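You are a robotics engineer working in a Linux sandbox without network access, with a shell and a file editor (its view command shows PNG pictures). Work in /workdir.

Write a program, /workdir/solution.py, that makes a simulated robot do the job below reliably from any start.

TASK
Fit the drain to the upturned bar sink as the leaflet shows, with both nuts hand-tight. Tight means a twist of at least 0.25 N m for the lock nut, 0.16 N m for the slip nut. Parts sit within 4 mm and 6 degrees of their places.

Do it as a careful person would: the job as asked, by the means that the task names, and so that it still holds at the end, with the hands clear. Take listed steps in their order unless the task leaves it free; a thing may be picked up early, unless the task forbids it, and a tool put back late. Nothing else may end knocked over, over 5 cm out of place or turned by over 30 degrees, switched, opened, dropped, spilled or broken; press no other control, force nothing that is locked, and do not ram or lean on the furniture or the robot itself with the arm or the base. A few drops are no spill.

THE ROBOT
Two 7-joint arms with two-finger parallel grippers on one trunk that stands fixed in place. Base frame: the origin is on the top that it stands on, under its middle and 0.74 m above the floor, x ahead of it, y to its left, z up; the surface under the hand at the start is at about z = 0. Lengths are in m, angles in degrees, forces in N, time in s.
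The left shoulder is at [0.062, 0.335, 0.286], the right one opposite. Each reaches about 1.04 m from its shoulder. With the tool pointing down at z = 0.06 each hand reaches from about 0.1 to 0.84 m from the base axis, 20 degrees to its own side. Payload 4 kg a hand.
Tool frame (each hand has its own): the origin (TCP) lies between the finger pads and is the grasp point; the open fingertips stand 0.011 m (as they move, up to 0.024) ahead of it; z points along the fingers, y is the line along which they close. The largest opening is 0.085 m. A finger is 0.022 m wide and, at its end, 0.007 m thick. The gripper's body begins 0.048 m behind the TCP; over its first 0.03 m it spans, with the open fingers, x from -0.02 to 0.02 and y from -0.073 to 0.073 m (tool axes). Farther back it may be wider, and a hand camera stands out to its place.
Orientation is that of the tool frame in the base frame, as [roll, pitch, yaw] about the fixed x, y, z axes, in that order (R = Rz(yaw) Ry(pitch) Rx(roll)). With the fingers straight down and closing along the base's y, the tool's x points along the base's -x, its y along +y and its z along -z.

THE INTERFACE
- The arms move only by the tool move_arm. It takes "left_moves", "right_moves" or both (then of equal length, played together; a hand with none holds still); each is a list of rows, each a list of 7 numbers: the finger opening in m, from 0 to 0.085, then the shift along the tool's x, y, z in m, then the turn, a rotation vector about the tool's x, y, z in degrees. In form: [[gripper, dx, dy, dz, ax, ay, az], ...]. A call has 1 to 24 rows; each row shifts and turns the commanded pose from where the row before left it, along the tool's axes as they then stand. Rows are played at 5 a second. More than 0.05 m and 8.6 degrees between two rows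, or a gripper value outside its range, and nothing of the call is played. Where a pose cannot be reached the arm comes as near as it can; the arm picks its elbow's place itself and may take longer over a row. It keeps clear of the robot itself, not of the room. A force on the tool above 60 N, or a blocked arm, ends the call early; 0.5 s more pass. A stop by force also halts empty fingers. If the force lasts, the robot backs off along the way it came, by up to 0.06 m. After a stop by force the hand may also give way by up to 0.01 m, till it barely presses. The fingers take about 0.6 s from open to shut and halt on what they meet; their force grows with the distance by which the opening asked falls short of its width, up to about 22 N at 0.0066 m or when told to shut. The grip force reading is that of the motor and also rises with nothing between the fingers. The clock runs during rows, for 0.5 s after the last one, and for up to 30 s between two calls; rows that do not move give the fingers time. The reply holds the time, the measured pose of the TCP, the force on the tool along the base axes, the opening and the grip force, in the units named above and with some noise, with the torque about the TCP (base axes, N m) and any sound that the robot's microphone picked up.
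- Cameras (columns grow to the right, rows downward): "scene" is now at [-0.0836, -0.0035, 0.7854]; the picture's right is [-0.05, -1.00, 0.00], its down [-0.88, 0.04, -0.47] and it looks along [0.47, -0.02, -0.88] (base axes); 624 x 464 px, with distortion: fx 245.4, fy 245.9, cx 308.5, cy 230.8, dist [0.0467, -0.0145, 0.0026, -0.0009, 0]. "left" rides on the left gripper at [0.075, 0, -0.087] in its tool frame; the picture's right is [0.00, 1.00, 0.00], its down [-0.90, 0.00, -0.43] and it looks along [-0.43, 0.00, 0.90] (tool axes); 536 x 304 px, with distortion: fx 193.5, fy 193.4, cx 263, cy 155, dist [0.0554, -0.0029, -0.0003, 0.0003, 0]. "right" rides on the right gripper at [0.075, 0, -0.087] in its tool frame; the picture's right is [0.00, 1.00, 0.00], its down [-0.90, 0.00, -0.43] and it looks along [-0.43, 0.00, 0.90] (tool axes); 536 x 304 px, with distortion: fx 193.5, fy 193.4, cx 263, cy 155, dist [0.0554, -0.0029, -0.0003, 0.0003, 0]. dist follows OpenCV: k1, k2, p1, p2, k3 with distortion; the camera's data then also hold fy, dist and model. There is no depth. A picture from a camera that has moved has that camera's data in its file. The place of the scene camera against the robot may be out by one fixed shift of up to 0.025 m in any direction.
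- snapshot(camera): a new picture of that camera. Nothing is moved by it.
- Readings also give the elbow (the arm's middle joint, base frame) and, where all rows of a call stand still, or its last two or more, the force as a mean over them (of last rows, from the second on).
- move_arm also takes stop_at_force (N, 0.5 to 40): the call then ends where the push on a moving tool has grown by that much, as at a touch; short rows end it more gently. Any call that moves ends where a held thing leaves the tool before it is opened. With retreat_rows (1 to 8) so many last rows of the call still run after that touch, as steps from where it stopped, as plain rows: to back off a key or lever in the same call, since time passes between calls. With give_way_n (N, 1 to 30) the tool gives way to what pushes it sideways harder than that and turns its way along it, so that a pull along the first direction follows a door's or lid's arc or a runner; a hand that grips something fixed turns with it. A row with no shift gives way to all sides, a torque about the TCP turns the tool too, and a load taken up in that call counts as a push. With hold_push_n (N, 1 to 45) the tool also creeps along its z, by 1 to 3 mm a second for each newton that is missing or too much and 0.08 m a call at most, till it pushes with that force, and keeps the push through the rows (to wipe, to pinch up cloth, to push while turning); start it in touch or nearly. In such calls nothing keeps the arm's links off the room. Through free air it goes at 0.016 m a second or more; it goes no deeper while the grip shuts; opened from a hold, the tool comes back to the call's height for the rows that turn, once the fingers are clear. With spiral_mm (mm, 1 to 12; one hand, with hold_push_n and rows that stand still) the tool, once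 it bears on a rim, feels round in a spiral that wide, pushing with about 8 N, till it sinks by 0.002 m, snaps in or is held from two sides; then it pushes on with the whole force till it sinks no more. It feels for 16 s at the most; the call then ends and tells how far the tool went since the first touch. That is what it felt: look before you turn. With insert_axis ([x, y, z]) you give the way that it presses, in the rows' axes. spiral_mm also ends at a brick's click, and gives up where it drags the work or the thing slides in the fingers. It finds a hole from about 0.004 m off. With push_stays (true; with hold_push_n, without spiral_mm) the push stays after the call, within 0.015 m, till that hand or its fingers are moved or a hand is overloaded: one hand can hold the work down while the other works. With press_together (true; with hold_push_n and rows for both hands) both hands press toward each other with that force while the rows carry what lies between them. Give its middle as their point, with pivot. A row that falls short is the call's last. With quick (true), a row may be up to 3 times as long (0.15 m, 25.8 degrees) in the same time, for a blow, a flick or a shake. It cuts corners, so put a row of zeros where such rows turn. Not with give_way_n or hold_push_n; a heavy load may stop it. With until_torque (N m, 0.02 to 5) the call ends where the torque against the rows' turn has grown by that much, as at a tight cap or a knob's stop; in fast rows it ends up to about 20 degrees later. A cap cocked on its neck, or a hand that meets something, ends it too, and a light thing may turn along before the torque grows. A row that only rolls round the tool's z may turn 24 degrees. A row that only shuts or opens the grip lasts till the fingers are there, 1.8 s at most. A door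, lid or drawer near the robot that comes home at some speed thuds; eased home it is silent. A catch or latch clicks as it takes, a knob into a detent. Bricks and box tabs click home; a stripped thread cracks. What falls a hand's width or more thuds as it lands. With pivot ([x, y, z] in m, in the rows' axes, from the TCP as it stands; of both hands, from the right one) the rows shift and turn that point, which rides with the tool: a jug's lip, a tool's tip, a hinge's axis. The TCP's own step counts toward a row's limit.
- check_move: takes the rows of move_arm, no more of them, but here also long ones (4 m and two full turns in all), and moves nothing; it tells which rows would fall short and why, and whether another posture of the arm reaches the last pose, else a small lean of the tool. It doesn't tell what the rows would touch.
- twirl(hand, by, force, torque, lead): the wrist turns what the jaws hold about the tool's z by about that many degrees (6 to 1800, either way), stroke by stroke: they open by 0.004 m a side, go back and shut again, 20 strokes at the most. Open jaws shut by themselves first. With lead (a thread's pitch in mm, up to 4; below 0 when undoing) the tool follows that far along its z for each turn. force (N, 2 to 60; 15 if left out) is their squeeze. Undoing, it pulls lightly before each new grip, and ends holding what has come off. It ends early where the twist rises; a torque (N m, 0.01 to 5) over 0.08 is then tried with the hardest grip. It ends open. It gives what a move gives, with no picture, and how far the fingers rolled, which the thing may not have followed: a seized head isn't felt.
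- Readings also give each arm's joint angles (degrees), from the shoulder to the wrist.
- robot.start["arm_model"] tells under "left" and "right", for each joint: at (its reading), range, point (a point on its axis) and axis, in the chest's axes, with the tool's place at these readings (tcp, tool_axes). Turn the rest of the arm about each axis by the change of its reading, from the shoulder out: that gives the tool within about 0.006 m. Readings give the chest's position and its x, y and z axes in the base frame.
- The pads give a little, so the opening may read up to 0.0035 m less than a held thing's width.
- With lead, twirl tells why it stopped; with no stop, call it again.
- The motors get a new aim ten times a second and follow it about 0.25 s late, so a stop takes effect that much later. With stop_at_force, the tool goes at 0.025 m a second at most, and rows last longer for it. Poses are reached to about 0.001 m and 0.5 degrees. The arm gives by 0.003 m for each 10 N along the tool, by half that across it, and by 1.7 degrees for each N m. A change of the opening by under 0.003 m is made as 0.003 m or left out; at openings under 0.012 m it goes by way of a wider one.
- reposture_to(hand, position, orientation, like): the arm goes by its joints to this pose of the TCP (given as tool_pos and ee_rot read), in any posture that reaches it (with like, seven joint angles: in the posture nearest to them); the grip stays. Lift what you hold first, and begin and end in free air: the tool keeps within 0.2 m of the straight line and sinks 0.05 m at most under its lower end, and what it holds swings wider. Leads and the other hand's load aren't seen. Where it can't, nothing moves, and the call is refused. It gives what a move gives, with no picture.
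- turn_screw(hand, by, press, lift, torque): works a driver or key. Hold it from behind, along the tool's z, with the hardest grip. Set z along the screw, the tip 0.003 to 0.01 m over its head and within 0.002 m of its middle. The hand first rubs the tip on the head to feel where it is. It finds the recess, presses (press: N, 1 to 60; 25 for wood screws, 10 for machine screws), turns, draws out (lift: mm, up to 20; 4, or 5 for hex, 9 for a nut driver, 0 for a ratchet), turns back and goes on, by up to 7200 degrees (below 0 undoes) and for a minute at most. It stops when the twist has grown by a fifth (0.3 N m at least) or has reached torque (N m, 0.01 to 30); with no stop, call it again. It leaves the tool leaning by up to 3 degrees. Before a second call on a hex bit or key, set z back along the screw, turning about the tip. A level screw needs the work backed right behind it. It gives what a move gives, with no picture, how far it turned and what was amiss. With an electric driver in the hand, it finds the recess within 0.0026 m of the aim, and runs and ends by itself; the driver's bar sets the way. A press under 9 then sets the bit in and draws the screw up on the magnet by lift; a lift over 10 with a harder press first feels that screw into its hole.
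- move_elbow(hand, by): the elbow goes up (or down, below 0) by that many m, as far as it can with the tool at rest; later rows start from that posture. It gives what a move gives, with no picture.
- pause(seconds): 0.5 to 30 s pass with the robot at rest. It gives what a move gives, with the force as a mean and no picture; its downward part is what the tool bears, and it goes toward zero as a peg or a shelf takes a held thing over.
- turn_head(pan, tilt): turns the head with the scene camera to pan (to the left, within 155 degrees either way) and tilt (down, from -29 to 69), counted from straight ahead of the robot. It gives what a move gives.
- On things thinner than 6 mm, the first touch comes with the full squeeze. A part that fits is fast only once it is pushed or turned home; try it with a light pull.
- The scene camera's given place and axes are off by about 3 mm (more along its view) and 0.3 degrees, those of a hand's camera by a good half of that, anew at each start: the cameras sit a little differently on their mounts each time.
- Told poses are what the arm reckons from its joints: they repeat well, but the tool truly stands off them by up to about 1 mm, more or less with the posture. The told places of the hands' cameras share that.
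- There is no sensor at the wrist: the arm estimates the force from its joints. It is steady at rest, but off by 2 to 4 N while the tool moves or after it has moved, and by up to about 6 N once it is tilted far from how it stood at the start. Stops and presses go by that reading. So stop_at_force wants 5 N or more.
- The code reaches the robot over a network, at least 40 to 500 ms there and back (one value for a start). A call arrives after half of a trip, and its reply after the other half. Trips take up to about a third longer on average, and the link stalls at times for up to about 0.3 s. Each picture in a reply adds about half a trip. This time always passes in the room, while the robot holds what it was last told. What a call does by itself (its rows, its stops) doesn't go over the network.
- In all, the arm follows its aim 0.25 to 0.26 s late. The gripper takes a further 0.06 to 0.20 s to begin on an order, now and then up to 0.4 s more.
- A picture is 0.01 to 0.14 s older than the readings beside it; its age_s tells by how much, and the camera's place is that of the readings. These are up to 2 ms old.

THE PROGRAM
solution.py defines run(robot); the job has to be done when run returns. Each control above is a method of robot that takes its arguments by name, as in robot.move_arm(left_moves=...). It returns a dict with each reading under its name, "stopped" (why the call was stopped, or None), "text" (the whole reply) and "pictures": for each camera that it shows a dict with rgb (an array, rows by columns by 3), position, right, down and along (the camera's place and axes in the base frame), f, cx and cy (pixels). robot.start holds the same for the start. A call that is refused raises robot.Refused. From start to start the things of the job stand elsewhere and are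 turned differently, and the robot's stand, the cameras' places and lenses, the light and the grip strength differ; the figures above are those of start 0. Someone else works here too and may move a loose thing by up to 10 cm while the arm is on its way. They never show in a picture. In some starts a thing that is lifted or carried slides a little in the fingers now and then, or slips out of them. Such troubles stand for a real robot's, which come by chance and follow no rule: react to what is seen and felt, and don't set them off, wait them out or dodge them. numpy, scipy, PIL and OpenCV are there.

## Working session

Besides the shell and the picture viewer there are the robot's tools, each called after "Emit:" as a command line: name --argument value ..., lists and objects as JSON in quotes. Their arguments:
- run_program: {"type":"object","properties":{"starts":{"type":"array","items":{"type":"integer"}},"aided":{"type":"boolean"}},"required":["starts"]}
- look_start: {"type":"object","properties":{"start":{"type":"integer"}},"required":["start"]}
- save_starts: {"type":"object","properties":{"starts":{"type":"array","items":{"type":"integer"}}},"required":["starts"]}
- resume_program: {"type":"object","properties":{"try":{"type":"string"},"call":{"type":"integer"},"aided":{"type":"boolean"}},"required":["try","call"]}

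Start 0 reads:
clock: 0.0
left_tool_pos: [0.4592, 0.0228, 0.367]
left_ee_rot: [-179.9, 0.0, 180.0]
left_wrist_force: [0.0, 0.0, 0.0]
left_moment: [0.0, 0.0, 0.0]
left_opening: 0.0851
left_grasp_force: 0.1
left_joint angles: [27.2, 28.1, -19.3, 60.0, 9.0, 93.1, 136.2]
left_elbow: [0.237, 0.2449, 0.6579]
right_tool_pos: [0.2949, -0.2343, 0.4366]
right_ee_rot: [-180.0, 0.0, -180.0]
right_wrist_force: [0.0, 0.0, 0.0]
right_moment: [0.0, 0.0, 0.0]
right_opening: 0.0851
right_grasp_force: 0.0
right_joint angles: [71.6, -12.1, 37.4, 90.9, 7.4, 98.6, 146.3]
right_elbow: [0.0401, -0.412, 0.6978]
chest position: [-0.0001, 0.0001, 0.2859]
chest axes: [[1.0, 0.0, 0.0], [0.0, 1.0, 0.0], [0.0, 0.0, 1.0]]
head pan, tilt: [-2.7, 61.7]
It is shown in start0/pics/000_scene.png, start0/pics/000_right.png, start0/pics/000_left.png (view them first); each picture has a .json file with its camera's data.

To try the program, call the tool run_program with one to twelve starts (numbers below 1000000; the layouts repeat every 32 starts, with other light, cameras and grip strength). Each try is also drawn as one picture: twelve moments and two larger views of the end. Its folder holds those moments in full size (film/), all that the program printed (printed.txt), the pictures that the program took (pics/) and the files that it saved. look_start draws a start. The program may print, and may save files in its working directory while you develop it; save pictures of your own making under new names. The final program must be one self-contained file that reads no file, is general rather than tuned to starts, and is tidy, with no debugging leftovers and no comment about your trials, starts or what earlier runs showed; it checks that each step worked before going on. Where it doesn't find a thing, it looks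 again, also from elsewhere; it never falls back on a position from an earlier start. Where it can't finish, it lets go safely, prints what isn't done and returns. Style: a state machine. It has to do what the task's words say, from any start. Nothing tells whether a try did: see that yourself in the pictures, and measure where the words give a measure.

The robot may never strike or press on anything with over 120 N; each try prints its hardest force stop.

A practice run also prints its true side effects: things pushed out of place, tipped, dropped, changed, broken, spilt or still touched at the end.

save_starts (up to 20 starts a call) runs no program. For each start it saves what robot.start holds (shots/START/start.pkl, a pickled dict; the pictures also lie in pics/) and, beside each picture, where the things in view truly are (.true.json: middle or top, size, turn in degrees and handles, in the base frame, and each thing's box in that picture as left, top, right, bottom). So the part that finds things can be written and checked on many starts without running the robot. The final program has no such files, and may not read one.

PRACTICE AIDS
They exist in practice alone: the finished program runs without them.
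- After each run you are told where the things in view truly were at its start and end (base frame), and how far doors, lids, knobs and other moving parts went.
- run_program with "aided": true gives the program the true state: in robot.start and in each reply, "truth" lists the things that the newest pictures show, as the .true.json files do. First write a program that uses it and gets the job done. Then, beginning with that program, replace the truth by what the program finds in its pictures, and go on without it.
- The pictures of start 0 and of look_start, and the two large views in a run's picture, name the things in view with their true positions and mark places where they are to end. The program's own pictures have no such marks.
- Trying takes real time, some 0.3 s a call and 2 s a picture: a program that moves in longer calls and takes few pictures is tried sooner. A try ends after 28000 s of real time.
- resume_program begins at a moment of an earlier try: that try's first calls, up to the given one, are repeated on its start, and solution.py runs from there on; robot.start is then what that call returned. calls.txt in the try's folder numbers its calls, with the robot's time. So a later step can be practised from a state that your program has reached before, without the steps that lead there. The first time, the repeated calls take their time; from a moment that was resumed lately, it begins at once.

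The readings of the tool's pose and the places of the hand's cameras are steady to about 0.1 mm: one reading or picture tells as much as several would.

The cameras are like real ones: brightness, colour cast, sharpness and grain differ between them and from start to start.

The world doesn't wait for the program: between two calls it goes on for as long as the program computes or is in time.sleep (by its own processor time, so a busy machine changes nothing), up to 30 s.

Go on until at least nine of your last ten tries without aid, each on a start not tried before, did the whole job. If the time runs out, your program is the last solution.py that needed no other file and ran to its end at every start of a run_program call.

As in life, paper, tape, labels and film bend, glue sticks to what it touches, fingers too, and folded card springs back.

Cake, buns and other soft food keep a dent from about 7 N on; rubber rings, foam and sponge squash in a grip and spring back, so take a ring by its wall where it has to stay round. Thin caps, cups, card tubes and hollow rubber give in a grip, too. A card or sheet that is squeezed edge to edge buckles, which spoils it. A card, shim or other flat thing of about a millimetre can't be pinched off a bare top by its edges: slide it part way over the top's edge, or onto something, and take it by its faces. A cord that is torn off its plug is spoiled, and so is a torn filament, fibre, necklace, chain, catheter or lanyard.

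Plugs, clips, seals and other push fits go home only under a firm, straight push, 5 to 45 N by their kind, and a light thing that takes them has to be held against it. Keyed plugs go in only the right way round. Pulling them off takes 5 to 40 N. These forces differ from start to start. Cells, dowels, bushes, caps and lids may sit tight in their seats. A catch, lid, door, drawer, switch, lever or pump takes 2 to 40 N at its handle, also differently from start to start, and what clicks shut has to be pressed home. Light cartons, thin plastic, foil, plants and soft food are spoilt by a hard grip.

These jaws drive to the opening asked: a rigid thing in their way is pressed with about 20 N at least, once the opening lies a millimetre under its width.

```bash
cd /workdir; ls -laR . | head -50; cat start0/pics/*.json
```

```text
.:
total 16
drwxr-xr-x  4 agent agent 4096 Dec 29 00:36 .
drwxr-xr-x 22 root  root  4096 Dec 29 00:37 ..
drwxr-xr-x  2 agent agent 4096 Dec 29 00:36 pics
drwxr-xr-x  3 agent agent 4096 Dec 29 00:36 start0

./pics:
total 8
drwxr-xr-x 2 agent agent 4096 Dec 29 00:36 .
drwxr-xr-x 4 agent agent 4096 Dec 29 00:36 ..

./start0:
total 12
drwxr-xr-x 3 agent agent 4096 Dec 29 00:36 .
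drwxr-xr-x 4 agent agent 4096 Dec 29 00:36 ..
drwxr-xr-x 2 agent agent 4096 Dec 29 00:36 pics

./start0/pics:
total 880
drwxr-xr-x 2 agent agent   4096 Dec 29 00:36 .
drwxr-xr-x 3 agent agent   4096 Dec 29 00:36 ..
-rw-r--r-- 1 agent agent    274 Jan  1  1970 000_left.json
-rw-r--r-- 1 agent agent 228598 Jan  1  1970 000_left.png
-rw-r--r-- 1 agent agent    276 Jan  1  1970 000_right.json
-rw-r--r-- 1 agent agent 252010 Jan  1  1970 000_right.png
-rw-r--r-- 1 agent agent    280 Jan  1  1970 000_scene.json
-rw-r--r-- 1 agent agent 395534 Jan  1  1970 000_scene.png
{"position": [0.385, 0.0231, 0.4541], "right": [0.001, 1.0, -0.0017], "down": [0.9026, -0.0002, 0.4307], "along": [0.4307, -0.0019, -0.9026], "f": 193.5, "cx": 263.0, "cy": 155.0, "fy": 193.4, "dist": [0.0554, -0.0029, -0.0003, 0.0003, 0], "model": "radial", "age_s": 0.025}{"position": [0.2206, -0.2346, 0.5246], "right": [0.0014, 1.0, -0.0006], "down": [0.9025, -0.001, 0.4307], "along": [0.4307, -0.0012, -0.9025], "f": 193.5, "cx": 263.0, "cy": 155.0, "fy": 193.4, "dist": [0.0554, -0.0029, -0.0003, 0.0003, 0], "model": "radial", "age_s": 0.036}{"position": [-0.0836, -0.0035, 0.7854], "right": [-0.0463, -0.9989, 0.0], "down": [-0.8796, 0.0407, -0.4739], "along": [0.4734, -0.0219, -0.8806], "f": 245.4, "cx": 308.5, "cy": 230.8, "fy": 245.9, "dist": [0.0467, -0.0145, 0.0026, -0.0009, 0], "model": "radial", "age_s": 0.051}
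```

View /workdir/start0/pics/000_scene.png

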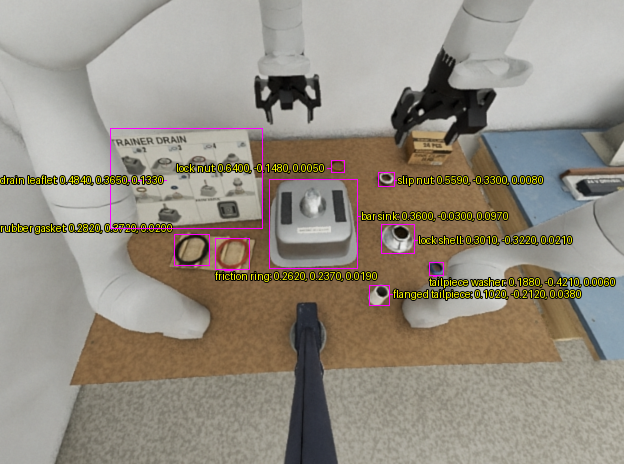

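View /workdir/start0/pics/000_left.png

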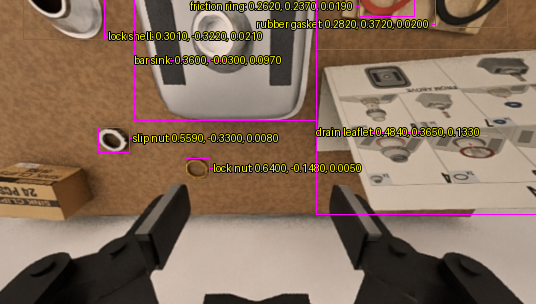

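View /workdir/start0/pics/000_right.png

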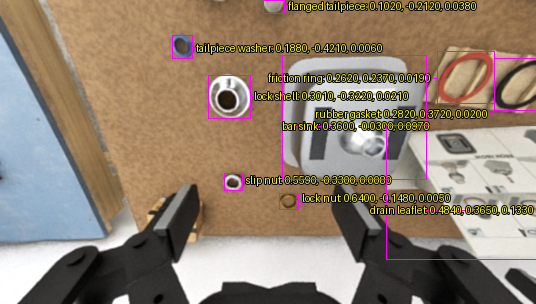

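Emit:
save_starts --starts '[0,1,2,3,4,5,6,7,8,9,10,11,12,13,14,15]'

```text
shots/0: start.pkl, pics/000_scene.true.json, pics/000_right.true.json, pics/000_left.true.json
shots/1: start.pkl, pics/000_scene.true.json, pics/000_right.true.json, pics/000_left.true.json
shots/2: start.pkl, pics/000_scene.true.json, pics/000_right.true.json, pics/000_left.true.json
shots/3: start.pkl, pics/000_scene.true.json, pics/000_right.true.json, pics/000_left.true.json
shots/4: start.pkl, pics/000_scene.true.json, pics/000_right.true.json, pics/000_left.true.json
shots/5: start.pkl, pics/000_scene.true.json, pics/000_right.true.json, pics/000_left.true.json
shots/6: start.pkl, pics/000_scene.true.json, pics/000_right.true.json, pics/000_left.true.json
shots/7: start.pkl, pics/000_scene.true.json, pics/000_right.true.json, pics/000_left.true.json
shots/8: start.pkl, pics/000_scene.true.json, pics/000_right.true.json, pics/000_left.true.json
shots/9: start.pkl, pics/000_scene.true.json, pics/000_right.true.json, pics/000_left.true.json
shots/10: start.pkl, pics/000_scene.true.json, pics/000_right.true.json, pics/000_left.true.json
shots/11: start.pkl, pics/000_scene.true.json, pics/000_right.true.json, pics/000_left.true.json
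shots/12: start.pkl, pics/000_scene.true.json, pics/000_right.true.json, pics/000_left.true.json
shots/13: start.pkl, pics/000_scene.true.json, pics/000_right.true.json, pics/000_left.true.json
shots/14: start.pkl, pics/000_scene.true.json, pics/000_right.true.json, pics/000_left.true.json
shots/15: start.pkl, pics/000_scene.true.json, pics/000_right.true.json, pics/000_left.true.json
```

Emit:
look_start --start 1

```text
clock: 0.0
left_tool_pos: [0.4601, -0.0266, 0.4202]
left_ee_rot: [180.0, 0.1, -179.9]
left_wrist_force: [0.0, 0.0, 0.0]
left_moment: [0.0, 0.0, 0.0]
left_opening: 0.0853
left_grasp_force: 0.1
left_joint angles: [40.3, 34.2, -3.6, 38.1, 2.2, 107.6, 137.3]
left_elbow: [0.2439, 0.1811, 0.6339]
right_tool_pos: [0.3937, -0.3745, 0.3395]
right_ee_rot: [-180.0, 0.0, 180.0]
right_wrist_force: [0.0, 0.0, 0.0]
right_moment: [0.0, 0.0, 0.0]
right_opening: 0.0853
right_grasp_force: 0.2
right_joint angles: [107.5, -37.0, 72.8, 98.2, 35.2, 93.6, 143.8]
right_elbow: [0.1441, -0.564, 0.6259]
chest position: [0.0, -0.0, 0.2857]
chest axes: [[1.0, -0.0002, 0.0], [0.0002, 1.0, 0.0], [0.0, 0.0, 1.0]]
head pan, tilt: [6.9, 68.7]
pictures: runs/002_start1/pics/000_scene.png, runs/002_start1/pics/000_right.png, runs/002_start1/pics/000_left.png
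```

```bash
cd /workdir; ls -R shots/0; cat shots/0/pics/000_scene.true.json; echo; python3 -c "
import pickle
d=pickle.load(open('shots/0/start.pkl','rb'))
for k,v in d.items():
    if k=='pictures':
        for c,p in v.items(): print(c,{kk:(vv if kk!='rgb' else vv.shape) for kk,vv in p.items()})
    else: print(k,repr(v))
"; nproc; free -g; python3 -V; pip list 2>/dev/null
```

```text
shots/0:
pics
start.pkl

shots/0/pics:
000_left.json
000_left.png
000_left.true.json
000_right.json
000_right.png
000_right.true.json
000_scene.json
000_scene.png
000_scene.true.json
{"time_s": 0.0, "things": [{"name": "rubber gasket", "centre": [0.282, 0.372, 0.02], "size": [0.108, 0.108, 0.003], "yaw": -98.0, "tilt": 0, "foot_top_z": [0.018, 0.021], "box": [174, 234, 209, 265]}, {"name": "friction ring", "centre": [0.262, 0.237, 0.019], "size": [0.108, 0.108, 0.002], "yaw": -98.0, "tilt": 0, "foot_top_z": [0.018, 0.02], "box": [215, 238, 249, 269]}, {"name": "lock shell", "centre": [0.301, -0.322, 0.021], "size": [0.107, 0.107, 0.042], "yaw": -14.0, "tilt": 0, "foot_top_z": [0.0, 0.042], "box": [381, 224, 414, 253]}, {"name": "tailpiece washer", "centre": [0.188, -0.421, 0.006], "size": [0.044, 0.044, 0.012], "yaw": -9.0, "tilt": 0, "foot_top_z": [0.0, 0.012], "box": [429, 262, 443, 275]}, {"name": "flanged tailpiece", "centre": [0.102, -0.212, 0.038], "size": [0.044, 0.044, 0.076], "yaw": -66.0, "tilt": 0, "foot_top_z": [0.0, 0.076], "box": [369, 285, 389, 305]}, {"name": "lock nut", "centre": [0.64, -0.148, 0.005], "size": [0.058, 0.058, 0.009], "yaw": 97.0, "tilt": 0, "foot_top_z": [0.0, 0.009], "box": [331, 160, 344, 172]}, {"name": "slip nut", "centre": [0.559, -0.33, 0.008], "size": [0.058, 0.058, 0.015], "yaw": 98.0, "tilt": 0, "foot_top_z": [0.0, 0.015], "box": [378, 172, 394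, 186]}, {"name": "bar sink", "centre": [0.36, -0.03, 0.097], "size": [0.3, 0.3, 0.193], "yaw": -90.0, "tilt": 0, "foot_top_z": [0.0, 0.193], "box": [269, 179, 357, 268]}, {"name": "drain leaflet", "centre": [0.484, 0.365, 0.133], "size": [0.42, 0.193, 0.265], "yaw": -87.0, "tilt": 0, "foot_top_z": [0.0, 0.265], "box": [110, 128, 262, 228]}]}
stopped None
text 'clock: 0.0\nleft_tool_pos: [0.4592, 0.0228, 0.367]\nleft_ee_rot: [-179.9, 0.0, 180.0]\nleft_wrist_force: [0.0, 0.0, 0.0]\nleft_moment: [0.0, 0.0, 0.0]\nleft_opening: 0.0851\nleft_grasp_force: 0.1\nleft_joint angles: [27.2, 28.1, -19.3, 60.0, 9.0, 93.1, 136.2]\nleft_elbow: [0.237, 0.2449, 0.6579]\nright_tool_pos: [0.2949, -0.2343, 0.4366]\nright_ee_rot: [-180.0, 0.0, -180.0]\nright_wrist_force: [0.0, 0.0, 0.0]\nright_moment: [0.0, 0.0, 0.0]\nright_opening: 0.0851\nright_grasp_force: 0.0\nright_joint angles: [71.6, -12.1, 37.4, 90.9, 7.4, 98.6, 146.3]\nright_elbow: [0.0401, -0.412, 0.6978]\nchest position: [-0.0001, 0.0001, 0.2859]\nchest axes: [[1.0, 0.0, 0.0], [0.0, 1.0, 0.0], [0.0, 0.0, 1.0]]\nhead pan, tilt: [-2.7, 61.7]'
clock 0.0
left_tool_pos [0.4592, 0.0228, 0.367]
left_ee_rot [-179.9, 0.0, 180.0]
left_wrist_force [0.0, 0.0, 0.0]
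left_moment [0.0, 0.0, 0.0]
left_opening 0.0851
left_grasp_force 0.1
left_joint angles [27.2, 28.1, -19.3, 60.0, 9.0, 93.1, 136.2]
left_elbow [0.237, 0.2449, 0.6579]
right_tool_pos [0.2949, -0.2343, 0.4366]
right_ee_rot [-180.0, 0.0, -180.0]
right_wrist_force [0.0, 0.0, 0.0]
right_moment [0.0, 0.0, 0.0]
right_opening 0.0851
right_grasp_force 0.0
right_joint angles [71.6, -12.1, 37.4, 90.9, 7.4, 98.6, 146.3]
right_elbow [0.0401, -0.412, 0.6978]
chest position [-0.0001, 0.0001, 0.2859]
chest axes [[1.0, 0.0, 0.0], [0.0, 1.0, 0.0], [0.0, 0.0, 1.0]]
head pan, tilt [-2.7, 61.7]
scene {'position': array([-0.0836, -0.0035,  0.7854]), 'right': array([-0.0463, -0.9989,  0.    ]), 'down': array([-0.8796,  0.0407, -0.4739]), 'along': array([ 0.4734, -0.0219, -0.8806]), 'f': 245.4, 'cx': 308.5, 'cy': 230.8, 'fy': 245.9, 'dist': array([ 0.0467, -0.0145,  0.0026, -0.0009,  0.    ]), 'model': 'radial', 'age_s': 0.051, 'rgb': (464, 624, 3)}
right {'position': array([ 0.2206, -0.2346,  0.5246]), 'right': array([ 1.4e-03,  1.0e+00, -6.0e-04]), 'down': array([ 0.9025, -0.001 ,  0.4307]), 'along': array([ 0.4307, -0.0012, -0.9025]), 'f': 193.5, 'cx': 263.0, 'cy': 155.0, 'fy': 193.4, 'dist': array([ 0.0554, -0.0029, -0.0003,  0.0003,  0.    ]), 'model': 'radial', 'age_s': 0.036, 'rgb': (304, 536, 3)}
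left {'position': array([0.385 , 0.0231, 0.4541]), 'right': array([ 0.001 ,  1.    , -0.0017]), 'down': array([ 9.026e-01, -2.000e-04,  4.307e-01]), 'along': array([ 0.4307, -0.0019, -0.9026]), 'f': 193.5, 'cx': 263.0, 'cy': 155.0, 'fy': 193.4, 'dist': array([ 0.0554, -0.0029, -0.0003,  0.0003,  0.    ]), 'model': 'radial', 'age_s': 0.025, 'rgb': (304, 536, 3)}
arm_model {'left': {'at': [27.16, 28.12, -19.34, 60.0, 8.96, 93.14, 136.17], 'range': [[-175.0, 175.0], [-126.0, 126.0], [-175.0, 175.0], [2.0, 145.0], [-175.0, 175.0], [-117.0, 117.0], [-175.0, 175.0]], 'point': [[0.06, 0.33, -0.1283], [0.0625, 0.3348, 0.0], [0.1536, 0.2952, 0.1856], [0.2374, 0.2454, 0.3721], [0.3831, 0.0968, 0.3847], [0.4593, 0.0234, 0.3906], [0.4592, 0.0231, 0.2232]], 'axis': [[0.0, 0.0, -1.0], [0.4564, 0.8898, 0.0], [0.4194, -0.2151, 0.882], [0.6905, 0.7063, -0.1561], [0.7201, -0.6917, 0.0557], [0.6928, 0.7212, -0.0006], [0.0003, -0.0011, -1.0]], 'slides': [False, False, False, False, False, False, False], 'tcp': [0.4592, 0.0229, 0.0811], 'tool_axes': [[-1.0, 0.0003, -0.0003], [0.0003, 1.0, -0.0011], [0.0003, -0.0011, -1.0]]}, 'right': {'at': [71.56, -12.06, 37.41, 90.92, 7.38, 98.61, 146.31], 'range': [[-175.0, 175.0], [-126.0, 126.0], [-175.0, 175.0], [2.0, 145.0], [-175.0, 175.0], [-117.0, 117.0], [-175.0, 175.0]], 'point': [[0.06, -0.33, -0.1283], [0.0651, -0.3317, 0.0], [0.0573, -0.3754, 0.2058], [0.0397, -0.4119, 0.4123], [0.2077, -0.2925, 0.4444], [0.2948, -0.2343, 0.4603], [0.2947, -0.2342, 0.2929]], 'axis': [[0.0, 0.0, 1.0], [-0.9487, 0.3163, 0.0], [0.0661, 0.1981, -0.9779], [-0.5656, 0.8149, 0.1269], [-0.823, -0.5479, -0.1501], [-0.5541, 0.8324, -0.0002], [-0.0004, -0.0001, 1.0]], 'slides': [False, False, False, False, False, False, False], 'tcp': [0.2948, -0.2342, 0.1508], 'tool_axes':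 [[-1.0, 0.0006, -0.0004], [0.0006, 1.0, 0.0001], [0.0004, 0.0001, -1.0]]}}
2
               total        used        free      shared  buff/cache   available
Mem:               3           0           3           0           0           3
Swap:              0           0           0
Python 3.13.15
```

View /workdir/runs/002_start1/pics/000_scene.png

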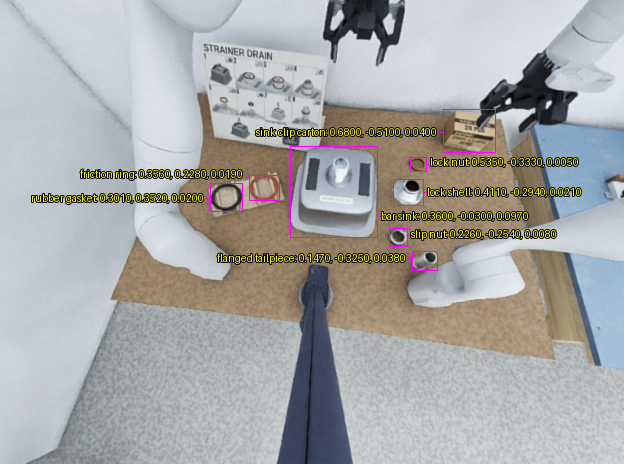

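Emit:
save_starts --starts '[16,17,18,19,20,21,22,23,24,25,26,27,28,29,30,31]'

```text
shots/16: start.pkl, pics/000_scene.true.json, pics/000_right.true.json, pics/000_left.true.json
shots/17: start.pkl, pics/000_scene.true.json, pics/000_right.true.json, pics/000_left.true.json
shots/18: start.pkl, pics/000_scene.true.json, pics/000_right.true.json, pics/000_left.true.json
shots/19: start.pkl, pics/000_scene.true.json, pics/000_right.true.json, pics/000_left.true.json
shots/20: start.pkl, pics/000_scene.true.json, pics/000_right.true.json, pics/000_left.true.json
shots/21: start.pkl, pics/000_scene.true.json, pics/000_right.true.json, pics/000_left.true.json
shots/22: start.pkl, pics/000_scene.true.json, pics/000_right.true.json, pics/000_left.true.json
shots/23: start.pkl, pics/000_scene.true.json, pics/000_right.true.json, pics/000_left.true.json
shots/24: start.pkl, pics/000_scene.true.json, pics/000_right.true.json, pics/000_left.true.json
shots/25: start.pkl, pics/000_scene.true.json, pics/000_right.true.json, pics/000_left.true.json
shots/26: start.pkl, pics/000_scene.true.json, pics/000_right.true.json, pics/000_left.true.json
shots/27: start.pkl, pics/000_scene.true.json, pics/000_right.true.json, pics/000_left.true.json
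shots/28: start.pkl, pics/000_scene.true.json, pics/000_right.true.json, pics/000_left.true.json
shots/29: start.pkl, pics/000_scene.true.json, pics/000_right.true.json, pics/000_left.true.json
shots/30: start.pkl, pics/000_scene.true.json, pics/000_right.true.json, pics/000_left.true.json
shots/31: start.pkl, pics/000_scene.true.json, pics/000_right.true.json, pics/000_left.true.json
```

```bash
cd /workdir; mkdir -p dev; cat > dev/lay.py <<'E'
import json,glob,pickle
for s in range(32):
    T={}
    for c in ['scene','left','right']:
        for t in json.load(open(f'shots/{s}/pics/000_{c}.true.json'))['things']:
            T.setdefault(t['name'],t)
    d=pickle.load(open(f'shots/{s}/start.pkl','rb'))
    print('--',s,d['left_tool_pos'],d['right_tool_pos'],d['head pan, tilt'],d['pictures']['scene']['position'],d['chest position'])
    for n in sorted(T): t=T[n]; print('   ',n.ljust(20),t['centre'],t['size'],t['yaw'],t['tilt'],t['foot_top_z'])
E
python3 dev/lay.py > dev/lay.txt; head -66 dev/lay.txt; for n in "bar sink" "leaflet"; do grep "$n" dev/lay.txt; done
```

```text
-- 0 [0.4592, 0.0228, 0.367] [0.2949, -0.2343, 0.4366] [-2.7, 61.7] [-0.0836 -0.0035  0.7854] [-0.0001, 0.0001, 0.2859]
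    bar sink             [0.36, -0.03, 0.097] [0.3, 0.3, 0.193] -90.0 0 [0.0, 0.193]
    drain leaflet        [0.484, 0.365, 0.133] [0.42, 0.193, 0.265] -87.0 0 [0.0, 0.265]
    flanged tailpiece    [0.102, -0.212, 0.038] [0.044, 0.044, 0.076] -66.0 0 [0.0, 0.076]
    friction ring        [0.262, 0.237, 0.019] [0.108, 0.108, 0.002] -98.0 0 [0.018, 0.02]
    lock nut             [0.64, -0.148, 0.005] [0.058, 0.058, 0.009] 97.0 0 [0.0, 0.009]
    lock shell           [0.301, -0.322, 0.021] [0.107, 0.107, 0.042] -14.0 0 [0.0, 0.042]
    rubber gasket        [0.282, 0.372, 0.02] [0.108, 0.108, 0.003] -98.0 0 [0.018, 0.021]
    slip nut             [0.559, -0.33, 0.008] [0.058, 0.058, 0.015] 98.0 0 [0.0, 0.015]
    tailpiece washer     [0.188, -0.421, 0.006] [0.044, 0.044, 0.012] -9.0 0 [0.0, 0.012]
-- 1 [0.4601, -0.0266, 0.4202] [0.3937, -0.3745, 0.3395] [6.9, 68.7] [-0.0953  0.0079  0.7768] [0.0, -0.0, 0.2857]
    bar sink             [0.36, -0.03, 0.097] [0.3, 0.3, 0.193] -90.0 0 [0.0, 0.193]
    flanged tailpiece    [0.147, -0.325, 0.038] [0.044, 0.044, 0.076] 84.0 0 [0.0, 0.076]
    friction ring        [0.356, 0.228, 0.019] [0.108, 0.108, 0.002] -66.0 0 [0.018, 0.02]
    lock nut             [0.535, -0.333, 0.005] [0.058, 0.058, 0.009] -54.0 0 [0.0, 0.009]
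    lock shell           [0.411, -0.294, 0.021] [0.107, 0.107, 0.042] -179.0 0 [0.0, 0.042]
    rubber gasket        [0.301, 0.352, 0.02] [0.108, 0.108, 0.003] -66.0 0 [0.018, 0.021]
    sink clip carton     [0.68, -0.51, 0.04] [0.14, 0.1, 0.08] -97.0 0 [0.0, 0.08]
    slip nut             [0.226, -0.254, 0.008] [0.058, 0.058, 0.015] 29.0 0 [0.0, 0.015]
-- 2 [0.4599, -0.0154, 0.4011] [0.4615, -0.5676, 0.331] [-5.7, 65.4] [-0.0897 -0.0069  0.7807] [-0.0, 0.0001, 0.2857]
    bar sink             [0.36, -0.03, 0.097] [0.3, 0.3, 0.193] -90.0 0 [0.0, 0.193]
    flanged tailpiece    [0.278, -0.488, 0.038] [0.044, 0.044, 0.076] 59.0 0 [0.0, 0.076]
    friction ring        [0.268, 0.221, 0.019] [0.108, 0.108, 0.002] -86.0 0 [0.018, 0.02]
    lock nut             [0.446, -0.503, 0.005] [0.058, 0.058, 0.009] 171.0 0 [0.0, 0.009]
    lock shell           [0.049, -0.149, 0.021] [0.107, 0.107, 0.042] 179.0 0 [0.0, 0.042]
    rubber gasket        [0.258, 0.357, 0.02] [0.108, 0.108, 0.003] -86.0 0 [0.018, 0.021]
    sink clip carton     [0.68, -0.51, 0.04] [0.14, 0.1, 0.08] -97.0 0 [0.0, 0.08]
    slip nut             [0.281, -0.26, 0.008] [0.058, 0.058, 0.015] 101.0 0 [0.0, 0.015]
    tailpiece washer     [0.466, -0.374, 0.006] [0.044, 0.044, 0.012] -70.0 0 [0.0, 0.012]
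-- 3 [0.4589, -0.0302, 0.4272] [0.0622, -0.6771, 0.3962] [-31.1, 62.9] [-0.0962 -0.0385  0.7837] [-0.0, 0.0001, 0.2859]
    bar sink             [0.36, -0.23, 0.097] [0.3, 0.3, 0.193] -90.0 0 [0.0, 0.193]
    drain leaflet        [0.545, 0.183, 0.133] [0.42, 0.193, 0.265] -94.0 0 [0.0, 0.265]
    flanged tailpiece    [0.416, -0.552, 0.038] [0.044, 0.044, 0.076] -87.0 0 [0.0, 0.076]
    friction ring        [0.213, 0.031, 0.019] [0.108, 0.108, 0.002] -68.0 0 [0.018, 0.02]
    lock nut             [0.304, -0.463, 0.005] [0.058, 0.058, 0.009] -70.0 0 [0.0, 0.009]
    lock shell           [0.049, -0.494, 0.021] [0.107, 0.107, 0.042] 88.0 0 [0.0, 0.042]
    rubber gasket        [0.162, 0.158, 0.02] [0.108, 0.108, 0.003] -68.0 0 [0.018, 0.021]
    slip nut             [0.342, -0.706, 0.008] [0.058, 0.058, 0.015] -178.0 0 [0.0, 0.015]
    tailpiece washer     [0.198, -0.502, 0.006] [0.044, 0.044, 0.012] 17.0 0 [0.0, 0.012]
-- 4 [0.4595, -0.0051, 0.3642] [0.3252, -0.3263, 0.3851] [-10.7, 60.3] [-0.0826 -0.0147  0.7873] [0.0001, -0.0003, 0.2859]
    bar sink             [0.31, -0.08, 0.097] [0.3, 0.3, 0.193] -90.0 0 [0.0, 0.193]
    drain leaflet        [0.611, 0.239, 0.133] [0.42, 0.193, 0.265] -87.0 0 [0.0, 0.265]
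    flanged tailpiece    [0.569, -0.213, 0.038] [0.044, 0.044, 0.076] 141.0 0 [0.0, 0.076]
    friction ring        [0.309, 0.174, 0.019] [0.108, 0.108, 0.002] -106.0 0 [0.018, 0.02]
    lock shell           [0.346, -0.557, 0.021] [0.107, 0.107, 0.042] 28.0 0 [0.0, 0.042]
    rubber gasket        [0.346, 0.305, 0.02] [0.108, 0.108, 0.003] -106.0 0 [0.018, 0.021]
    slip nut             [0.197, -0.344, 0.008] [0.058, 0.058, 0.015] -124.0 0 [0.0, 0.015]
    tailpiece washer     [0.368, -0.292, 0.006] [0.044, 0.044, 0.012] -168.0 0 [0.0, 0.012]
-- 5 [0.542, -0.0458, 0.3078] [0.1696, -0.6622, 0.4212] [-30.8, 64.0] [-0.0973 -0.0373  0.7824] [-0.0, -0.0, 0.2858]
    bar sink             [0.36, -0.23, 0.097] [0.3, 0.3, 0.193] -90.0 0 [0.0, 0.193]
    drain leaflet        [0.561, 0.157, 0.133] [0.42, 0.193, 0.265] -94.0 0 [0.0, 0.265]
    flanged tailpiece    [0.499, -0.572, 0.038] [0.044, 0.044, 0.076] -150.0 0 [0.0, 0.076]
    friction ring        [0.189, 0.017, 0.019] [0.108, 0.108, 0.002] -73.0 0 [0.018, 0.02]
    lock nut             [0.353, -0.626, 0.005] [0.058, 0.058, 0.009] -29.0 0 [0.0, 0.009]
    lock shell           [0.396, -0.507, 0.021] [0.107, 0.107, 0.042] -4.0 0 [0.0, 0.042]
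    rubber gasket        [0.148, 0.147, 0.02] [0.108, 0.108, 0.003] -73.0 0 [0.018, 0.021]
    slip nut             [0.163, -0.617, 0.008] [0.058, 0.058, 0.015] 100.0 0 [0.0, 0.015]
    tailpiece washer     [0.284, -0.437, 0.006] [0.044, 0.044, 0.012] -130.0 0 [0.0, 0.012]
-- 6 [0.4596, -0.0079, 0.362] [0.4357, -0.6471, 0.3338] [-10.4, 62.3] [-0.0856 -0.0137  0.7846] [-0.0001, -0.0002, 0.2859]
    bar sink             [0.36, -0.08, 0.097] [0.3, 0.3, 0.193] -90.0 0 [0.0, 0.193]
    flanged tailpiece    [0.401, -0.518, 0.038] [0.044, 0.044, 0.076] -34.0 0 [0.0, 0.076]
    friction ring        [0.313, 0.178, 0.019] [0.108, 0.108, 0.002] -95.0 0 [0.018, 0.02]
    lock nut             [0.144, -0.004, 0.005] [0.058, 0.058, 0.009] 178.0 0 [0.0, 0.009]
    lock shell           [0.506, -0.403, 0.021] [0.107, 0.107, 0.042] -179.0 0 [0.0, 0.042]
    rubber gasket        [0.324, 0.314, 0.02] [0.108, 0.108, 0.003] -95.0 0 [0.018, 0.021]
    sink clip carton     [0.68, -0.56, 0.04] [0.14, 0.1, 0.08] -97.0 0 [0.0, 0.08]
    bar sink             [0.36, -0.03, 0.097] [0.3, 0.3, 0.193] -90.0 0 [0.0, 0.193]
    bar sink             [0.36, -0.03, 0.097] [0.3, 0.3, 0.193] -90.0 0 [0.0, 0.193]
    bar sink             [0.36, -0.03, 0.097] [0.3, 0.3, 0.193] -90.0 0 [0.0, 0.193]
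    bar sink             [0.36, -0.23, 0.097] [0.3, 0.3, 0.193] -90.0 0 [0.0, 0.193]
    bar sink             [0.31, -0.08, 0.097] [0.3, 0.3, 0.193] -90.0 0 [0.0, 0.193]
    bar sink             [0.36, -0.23, 0.097] [0.3, 0.3, 0.193] -90.0 0 [0.0, 0.193]
    bar sink             [0.36, -0.08, 0.097] [0.3, 0.3, 0.193] -90.0 0 [0.0, 0.193]
    bar sink             [0.29, -0.233, 0.097] [0.3, 0.3, 0.193] 135.0 0 [0.0, 0.193]
    bar sink             [0.36, -0.23, 0.097] [0.3, 0.3, 0.193] -90.0 0 [0.0, 0.193]
    bar sink             [0.29, -0.233, 0.097] [0.3, 0.3, 0.193] 135.0 0 [0.0, 0.193]
    bar sink             [0.31, -0.08, 0.097] [0.3, 0.3, 0.193] -90.0 0 [0.0, 0.193]
    bar sink             [0.36, -0.03, 0.097] [0.3, 0.3, 0.193] -90.0 0 [0.0, 0.193]
    bar sink             [0.36, -0.03, 0.097] [0.3, 0.3, 0.193] -90.0 0 [0.0, 0.193]
    bar sink             [0.36, -0.03, 0.097] [0.3, 0.3, 0.193] -90.0 0 [0.0, 0.193]
    bar sink             [0.36, -0.03, 0.097] [0.3, 0.3, 0.193] -90.0 0 [0.0, 0.193]
    bar sink             [0.31, -0.13, 0.097] [0.3, 0.3, 0.193] -90.0 0 [0.0, 0.193]
    bar sink             [0.31, -0.08, 0.097] [0.3, 0.3, 0.193] -90.0 0 [0.0, 0.193]
    bar sink             [0.31, -0.08, 0.097] [0.3, 0.3, 0.193] -90.0 0 [0.0, 0.193]
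    bar sink             [0.31, -0.08, 0.097] [0.3, 0.3, 0.193] -90.0 0 [0.0, 0.193]
    bar sink             [0.36, -0.03, 0.097] [0.3, 0.3, 0.193] -90.0 0 [0.0, 0.193]
    bar sink             [0.304, 0.149, 0.097] [0.3, 0.3, 0.193] -135.0 0 [0.0, 0.193]
    bar sink             [0.36, -0.03, 0.097] [0.3, 0.3, 0.193] -90.0 0 [0.0, 0.193]
    bar sink             [0.36, -0.03, 0.097] [0.3, 0.3, 0.193] -90.0 0 [0.0, 0.193]
    bar sink             [0.36, -0.03, 0.097] [0.3, 0.3, 0.193] -90.0 0 [0.0, 0.193]
    bar sink             [0.29, -0.233, 0.097] [0.3, 0.3, 0.193] 135.0 0 [0.0, 0.193]
    bar sink             [0.36, -0.03, 0.097] [0.3, 0.3, 0.193] -90.0 0 [0.0, 0.193]
    bar sink             [0.36, -0.03, 0.097] [0.3, 0.3, 0.193] -90.0 0 [0.0, 0.193]
    bar sink             [0.36, -0.08, 0.097] [0.3, 0.3, 0.193] -90.0 0 [0.0, 0.193]
    bar sink             [0.36, -0.03, 0.097] [0.3, 0.3, 0.193] -90.0 0 [0.0, 0.193]
    bar sink             [0.36, -0.03, 0.097] [0.3, 0.3, 0.193] -90.0 0 [0.0, 0.193]
    bar sink             [0.36, -0.03, 0.097] [0.3, 0.3, 0.193] -90.0 0 [0.0, 0.193]
    bar sink             [0.375, 0.149, 0.097] [0.3, 0.3, 0.193] -135.0 0 [0.0, 0.193]
    drain leaflet        [0.484, 0.365, 0.133] [0.42, 0.193, 0.265] -87.0 0 [0.0, 0.265]
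    drain leaflet        [0.545, 0.183, 0.133] [0.42, 0.193, 0.265] -94.0 0 [0.0, 0.265]
    drain leaflet        [0.611, 0.239, 0.133] [0.42, 0.193, 0.265] -87.0 0 [0.0, 0.265]
    drain leaflet        [0.561, 0.157, 0.133] [0.42, 0.193, 0.265] -94.0 0 [0.0, 0.265]
    drain leaflet        [0.638, 0.056, 0.133] [0.42, 0.193, 0.265] -90.0 0 [0.0, 0.265]
    drain leaflet        [0.646, 0.269, 0.133] [0.42, 0.193, 0.265] -95.0 0 [0.0, 0.265]
    drain leaflet        [0.611, 0.133, 0.133] [0.42, 0.193, 0.265] -83.0 0 [0.0, 0.265]
    drain leaflet        [0.54, 0.328, 0.133] [0.42, 0.193, 0.265] -82.0 0 [0.0, 0.265]
    drain leaflet        [0.475, 0.346, 0.133] [0.42, 0.193, 0.265] -90.0 0 [0.0, 0.265]
    drain leaflet        [0.452, -0.635, 0.133] [0.42, 0.193, 0.265] 119.0 0 [0.0, 0.265]
    drain leaflet        [0.558, 0.305, 0.133] [0.42, 0.193, 0.265] -94.0 0 [0.0, 0.265]
```

```bash
cd /workdir; cat > dev/mont.py <<'E'
import sys,cv2,numpy as np
def mont(files,out,cols=3,scale=1.0,labels=None):
    ims=[cv2.imread(f) if isinstance(f,str) else f for f in files]
    ims=[cv2.resize(i,None,fx=scale,fy=scale,interpolation=cv2.INTER_CUBIC if scale>1 else cv2.INTER_AREA) for i in ims]
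    h=max(i.shape[0] for i in ims);w=max(i.shape[1] for i in ims)
    rows=(len(ims)+cols-1)//cols
    M=np.zeros((rows*h,cols*w,3),np.uint8)
    for k,i in enumerate(ims):
        r,c=divmod(k,cols);M[r*h:r*h+i.shape[0],c*w:c*w+i.shape[1]]=i
        lab=labels[k] if labels else (files[k][-28:] if isinstance(files[k],str) else str(k))
        cv2.putText(M,lab,(c*w+3,r*h+12),0,0.4,(0,255,255),1)
    cv2.imwrite(out,M)
if __name__=='__main__':
    mont(sys.argv[4:],sys.argv[1],int(sys.argv[2]),float(sys.argv[3]))
E
python3 dev/mont.py dev/m.png 3 1 shots/{2,3,4,5,6,7,8,9,10}/pics/000_scene.png
```

```text
(no output)
```

View /workdir/dev/m.png

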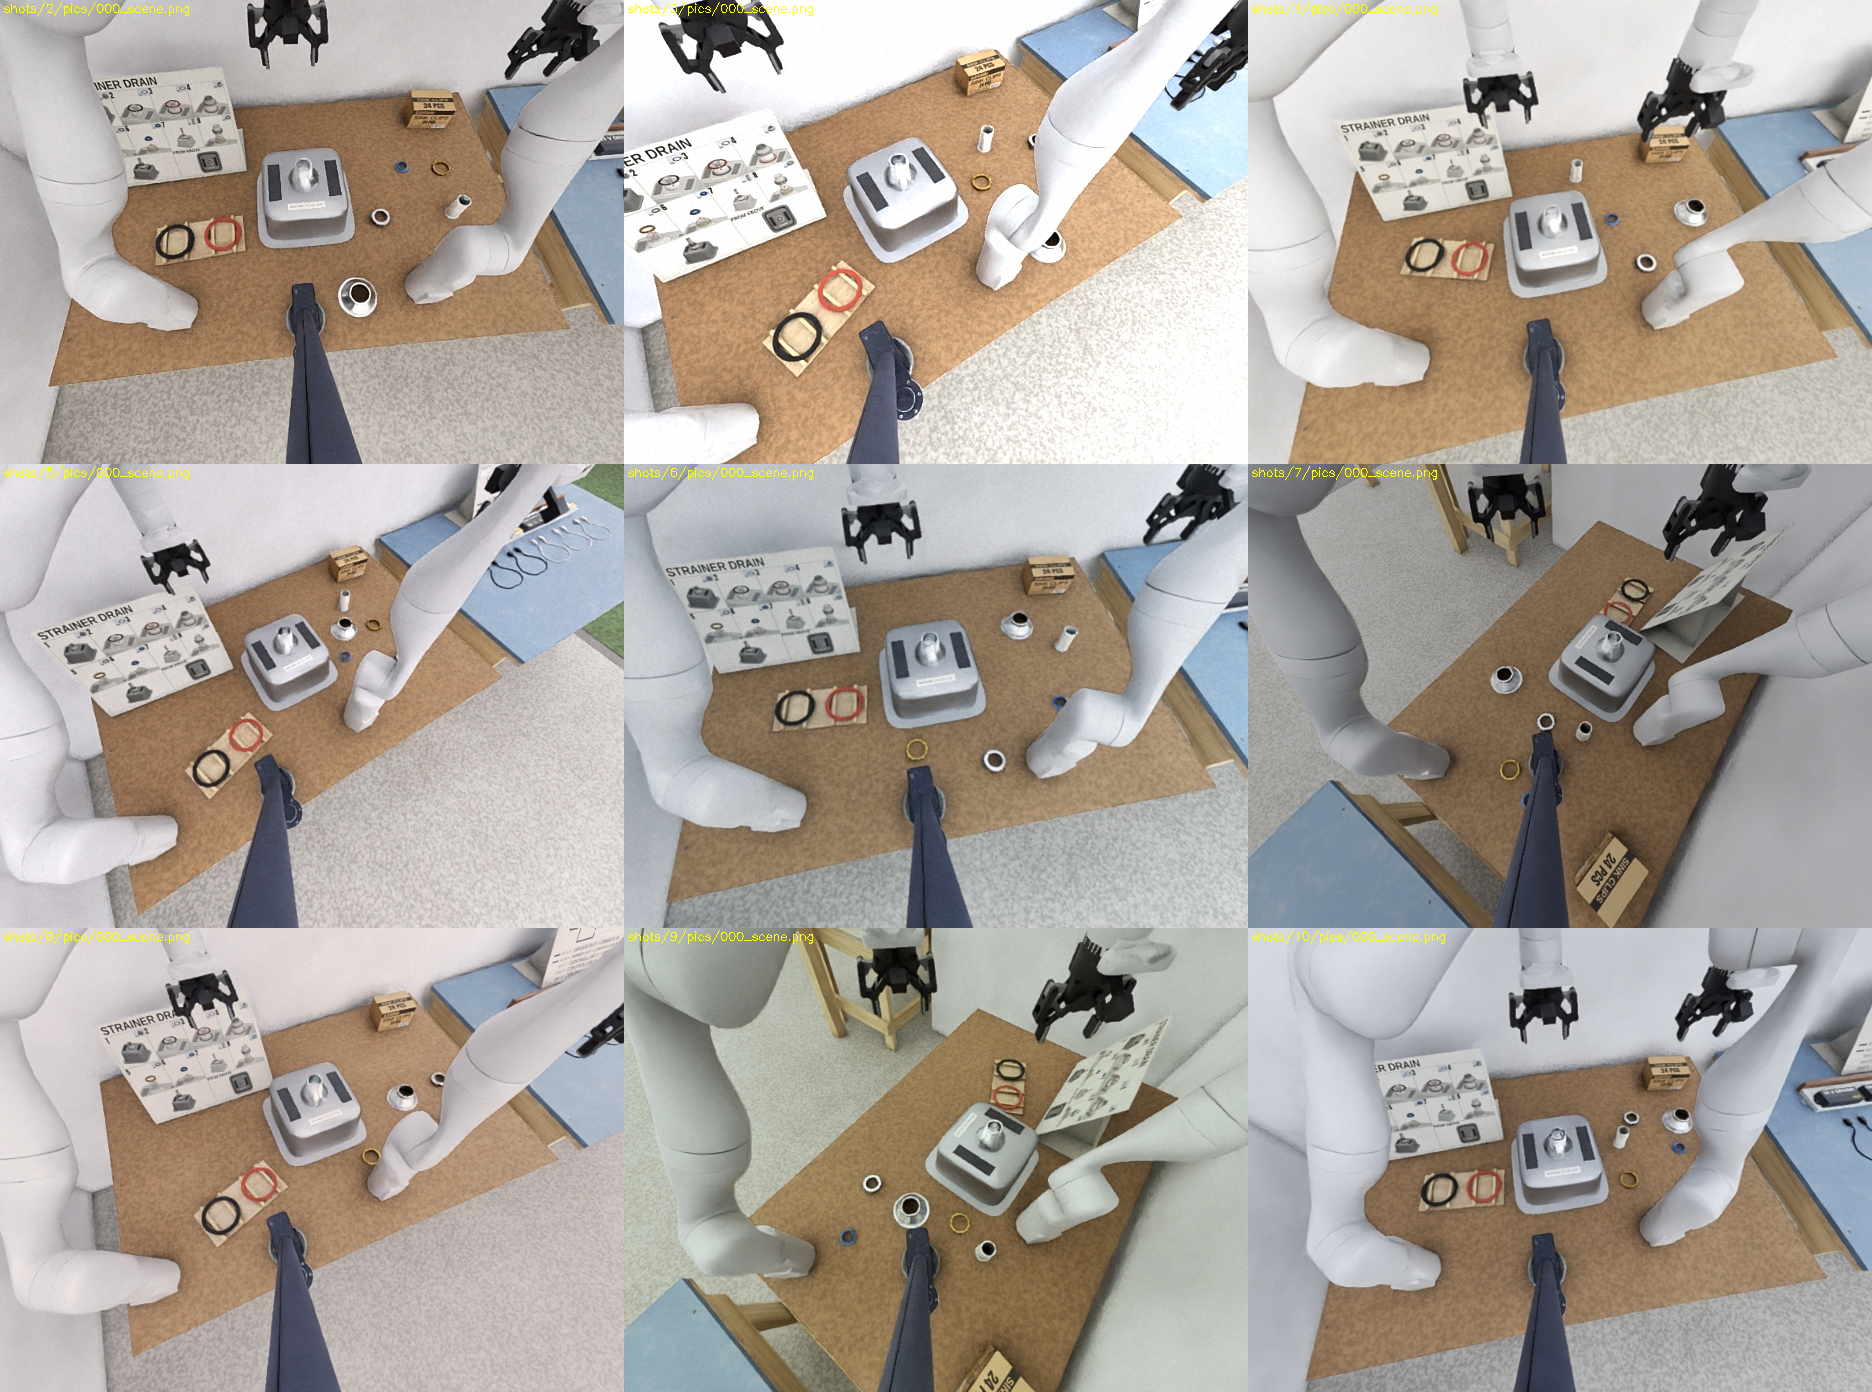

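```bash
cd /workdir; python3 dev/mont.py dev/m.png 4 0.75 shots/{11,12,13,14,15,16,17,18,19,20,21,22,23,24,25,26,27,28,29,30,31}/pics/000_scene.png; python3 - <<'E'
import json
N=['bar sink','rubber gasket','friction ring','lock shell','lock nut','tailpiece washer','flanged tailpiece','slip nut','drain leaflet','sink clip carton']
print('   ',*[n[:11].ljust(13) for n in N])
for s in range(32):
    T={}
    for c in ['scene','left','right']:
        for t in json.load(open(f'shots/{s}/pics/000_{c}.true.json'))['things']:
            T.setdefault(t['name'],t)
    print(str(s).rjust(2),*[('%5.2f,%5.2f  '%tuple(T[n]['centre'][:2]) if n in T else '     -       ') for n in N], set(T)-set(N) or '')
E
```

```text
    bar sink      rubber gask   friction ri   lock shell    lock nut      tailpiece w   flanged tai   slip nut      drain leafl   sink clip c  
 0  0.36,-0.03    0.28, 0.37    0.26, 0.24    0.30,-0.32    0.64,-0.15    0.19,-0.42    0.10,-0.21    0.56,-0.33    0.48, 0.36        -        
 1  0.36,-0.03    0.30, 0.35    0.36, 0.23    0.41,-0.29    0.54,-0.33        -         0.15,-0.33    0.23,-0.25        -         0.68,-0.51   
 2  0.36,-0.03    0.26, 0.36    0.27, 0.22    0.05,-0.15    0.45,-0.50    0.47,-0.37    0.28,-0.49    0.28,-0.26        -         0.68,-0.51   
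 3  0.36,-0.23    0.16, 0.16    0.21, 0.03    0.05,-0.49    0.30,-0.46    0.20,-0.50    0.42,-0.55    0.34,-0.71    0.55, 0.18        -        
 4  0.31,-0.08    0.35, 0.30    0.31, 0.17    0.35,-0.56        -         0.37,-0.29    0.57,-0.21    0.20,-0.34    0.61, 0.24        -        
 5  0.36,-0.23    0.15, 0.15    0.19, 0.02    0.40,-0.51    0.35,-0.63    0.28,-0.44    0.50,-0.57    0.16,-0.62    0.56, 0.16        -        
 6  0.36,-0.08    0.32, 0.31    0.31, 0.18    0.51,-0.40    0.14,-0.00    0.21,-0.44    0.40,-0.52    0.08,-0.20        -         0.68,-0.56   
 7  0.29,-0.23    0.61,-0.43    0.51,-0.34    0.30, 0.10    0.00, 0.11   -0.09, 0.06    0.08,-0.13    0.13,-0.02        -             -        
 8  0.36,-0.23    0.15, 0.14    0.20, 0.02    0.31,-0.56    0.15,-0.34    0.16,-0.46    0.17,-0.64    0.33,-0.71    0.64, 0.06        -        
 9  0.29,-0.23    0.65,-0.42    0.52,-0.38    0.15, 0.01    0.09,-0.12    0.10, 0.20    0.01,-0.17    0.25, 0.12        -             -        
10  0.31,-0.08    0.28, 0.29    0.27, 0.16    0.42,-0.55    0.22,-0.30    0.31,-0.51    0.37,-0.31    0.46,-0.38        -         0.63,-0.56   
11  0.36,-0.03    0.26, 0.39    0.32, 0.27    0.22,-0.34    0.56,-0.24    0.39,-0.45    0.48,-0.33    0.38,-0.25        -             -        
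12  0.36,-0.03    0.20, 0.37    0.24, 0.24    0.32,-0.31    0.20,-0.31    0.28,-0.43    0.41,-0.43    0.27,-0.54        -         0.68,-0.51   
13  0.36,-0.03    0.42, 0.38    0.41, 0.24    0.30,-0.28    0.45,-0.41    0.39,-0.53    0.15,-0.23    0.26,-0.41        -             -        
14  0.36,-0.03    0.23, 0.34    0.28, 0.21    0.21,-0.27    0.63,-0.20    0.28,-0.46    0.48,-0.25    0.45,-0.45    0.65, 0.27        -        
15  0.31,-0.13    0.21, 0.26    0.20, 0.12    0.20,-0.43    0.38,-0.49    0.35,-0.33    0.44,-0.35    0.29,-0.57    0.61, 0.13        -        
16  0.31,-0.08    0.28, 0.32    0.28, 0.19    0.20,-0.32    0.47,-0.50    0.20,-0.52    0.56,-0.27    0.35,-0.36        -             -        
17  0.31,-0.08    0.22, 0.31    0.27, 0.18    0.54,-0.29    0.21,-0.32    0.41,-0.36    0.44,-0.47        -         0.54, 0.33    0.63,-0.56   
18  0.31,-0.08    0.28, 0.33    0.29, 0.19    0.41,-0.33    0.45,-0.47    0.29,-0.33    0.30,-0.53    0.09,-0.19        -             -        
19  0.36,-0.03    0.29, 0.38    0.22, 0.26    0.37,-0.32    0.13,-0.19    0.20,-0.46    0.56,-0.38    0.24,-0.34        -         0.68,-0.51   
20  0.30, 0.15    0.62, 0.42    0.52, 0.33    0.00, 0.19    0.13, 0.03    0.02,-0.12    0.10,-0.17    0.24,-0.10        -             -        
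21  0.36,-0.03    0.23, 0.36    0.19, 0.23    0.20,-0.28    0.53,-0.25    0.57,-0.43    0.50,-0.35    0.33,-0.29    0.47, 0.35        -        
22  0.36,-0.03    0.24, 0.39    0.27, 0.26    0.30,-0.27    0.52,-0.31    0.21,-0.40    0.22,-0.51    0.11,-0.18        -             -        
23  0.36,-0.03    0.20, 0.36    0.27, 0.24    0.26,-0.34    0.63,-0.21    0.43,-0.34    0.26,-0.48    0.37,-0.49        -         0.68,-0.51   
24  0.29,-0.23    0.69,-0.38    0.58,-0.30    0.12,-0.07    0.44, 0.01    0.26, 0.04    0.10, 0.07    0.35, 0.13    0.45,-0.64        -        {'seal rest'}
25  0.36,-0.03    0.23, 0.34    0.24, 0.20    0.21,-0.30    0.40,-0.28    0.27,-0.43    0.49,-0.31    0.36,-0.41        -         0.68,-0.51   
26  0.36,-0.03    0.26, 0.37    0.24, 0.24    0.32,-0.30    0.56,-0.26    0.20,-0.41    0.12,-0.24    0.39,-0.48        -         0.68,-0.51   
27  0.36,-0.08    0.33, 0.32    0.33, 0.18    0.21,-0.38    0.57,-0.21    0.28,-0.51    0.45,-0.37    0.50,-0.57    0.56, 0.30    0.68,-0.56   
28  0.36,-0.03    0.33, 0.37    0.28, 0.24    0.23,-0.37    0.30,-0.52    0.45,-0.25    0.47,-0.34    0.41,-0.47        -         0.68,-0.51   
29  0.36,-0.03    0.31, 0.39    0.25, 0.27    0.23,-0.29    0.52,-0.28    0.43,-0.45    0.40,-0.31    0.29,-0.42        -             -        
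30  0.36,-0.03    0.28, 0.39    0.31, 0.26    0.20,-0.36    0.31,-0.53    0.33,-0.37    0.45,-0.30    0.54,-0.41        -             -        
31  0.38, 0.15    0.65, 0.43    0.59, 0.31    0.08, 0.12    0.35,-0.15    0.23,-0.00    0.15,-0.23    0.26,-0.22        -             -        
```

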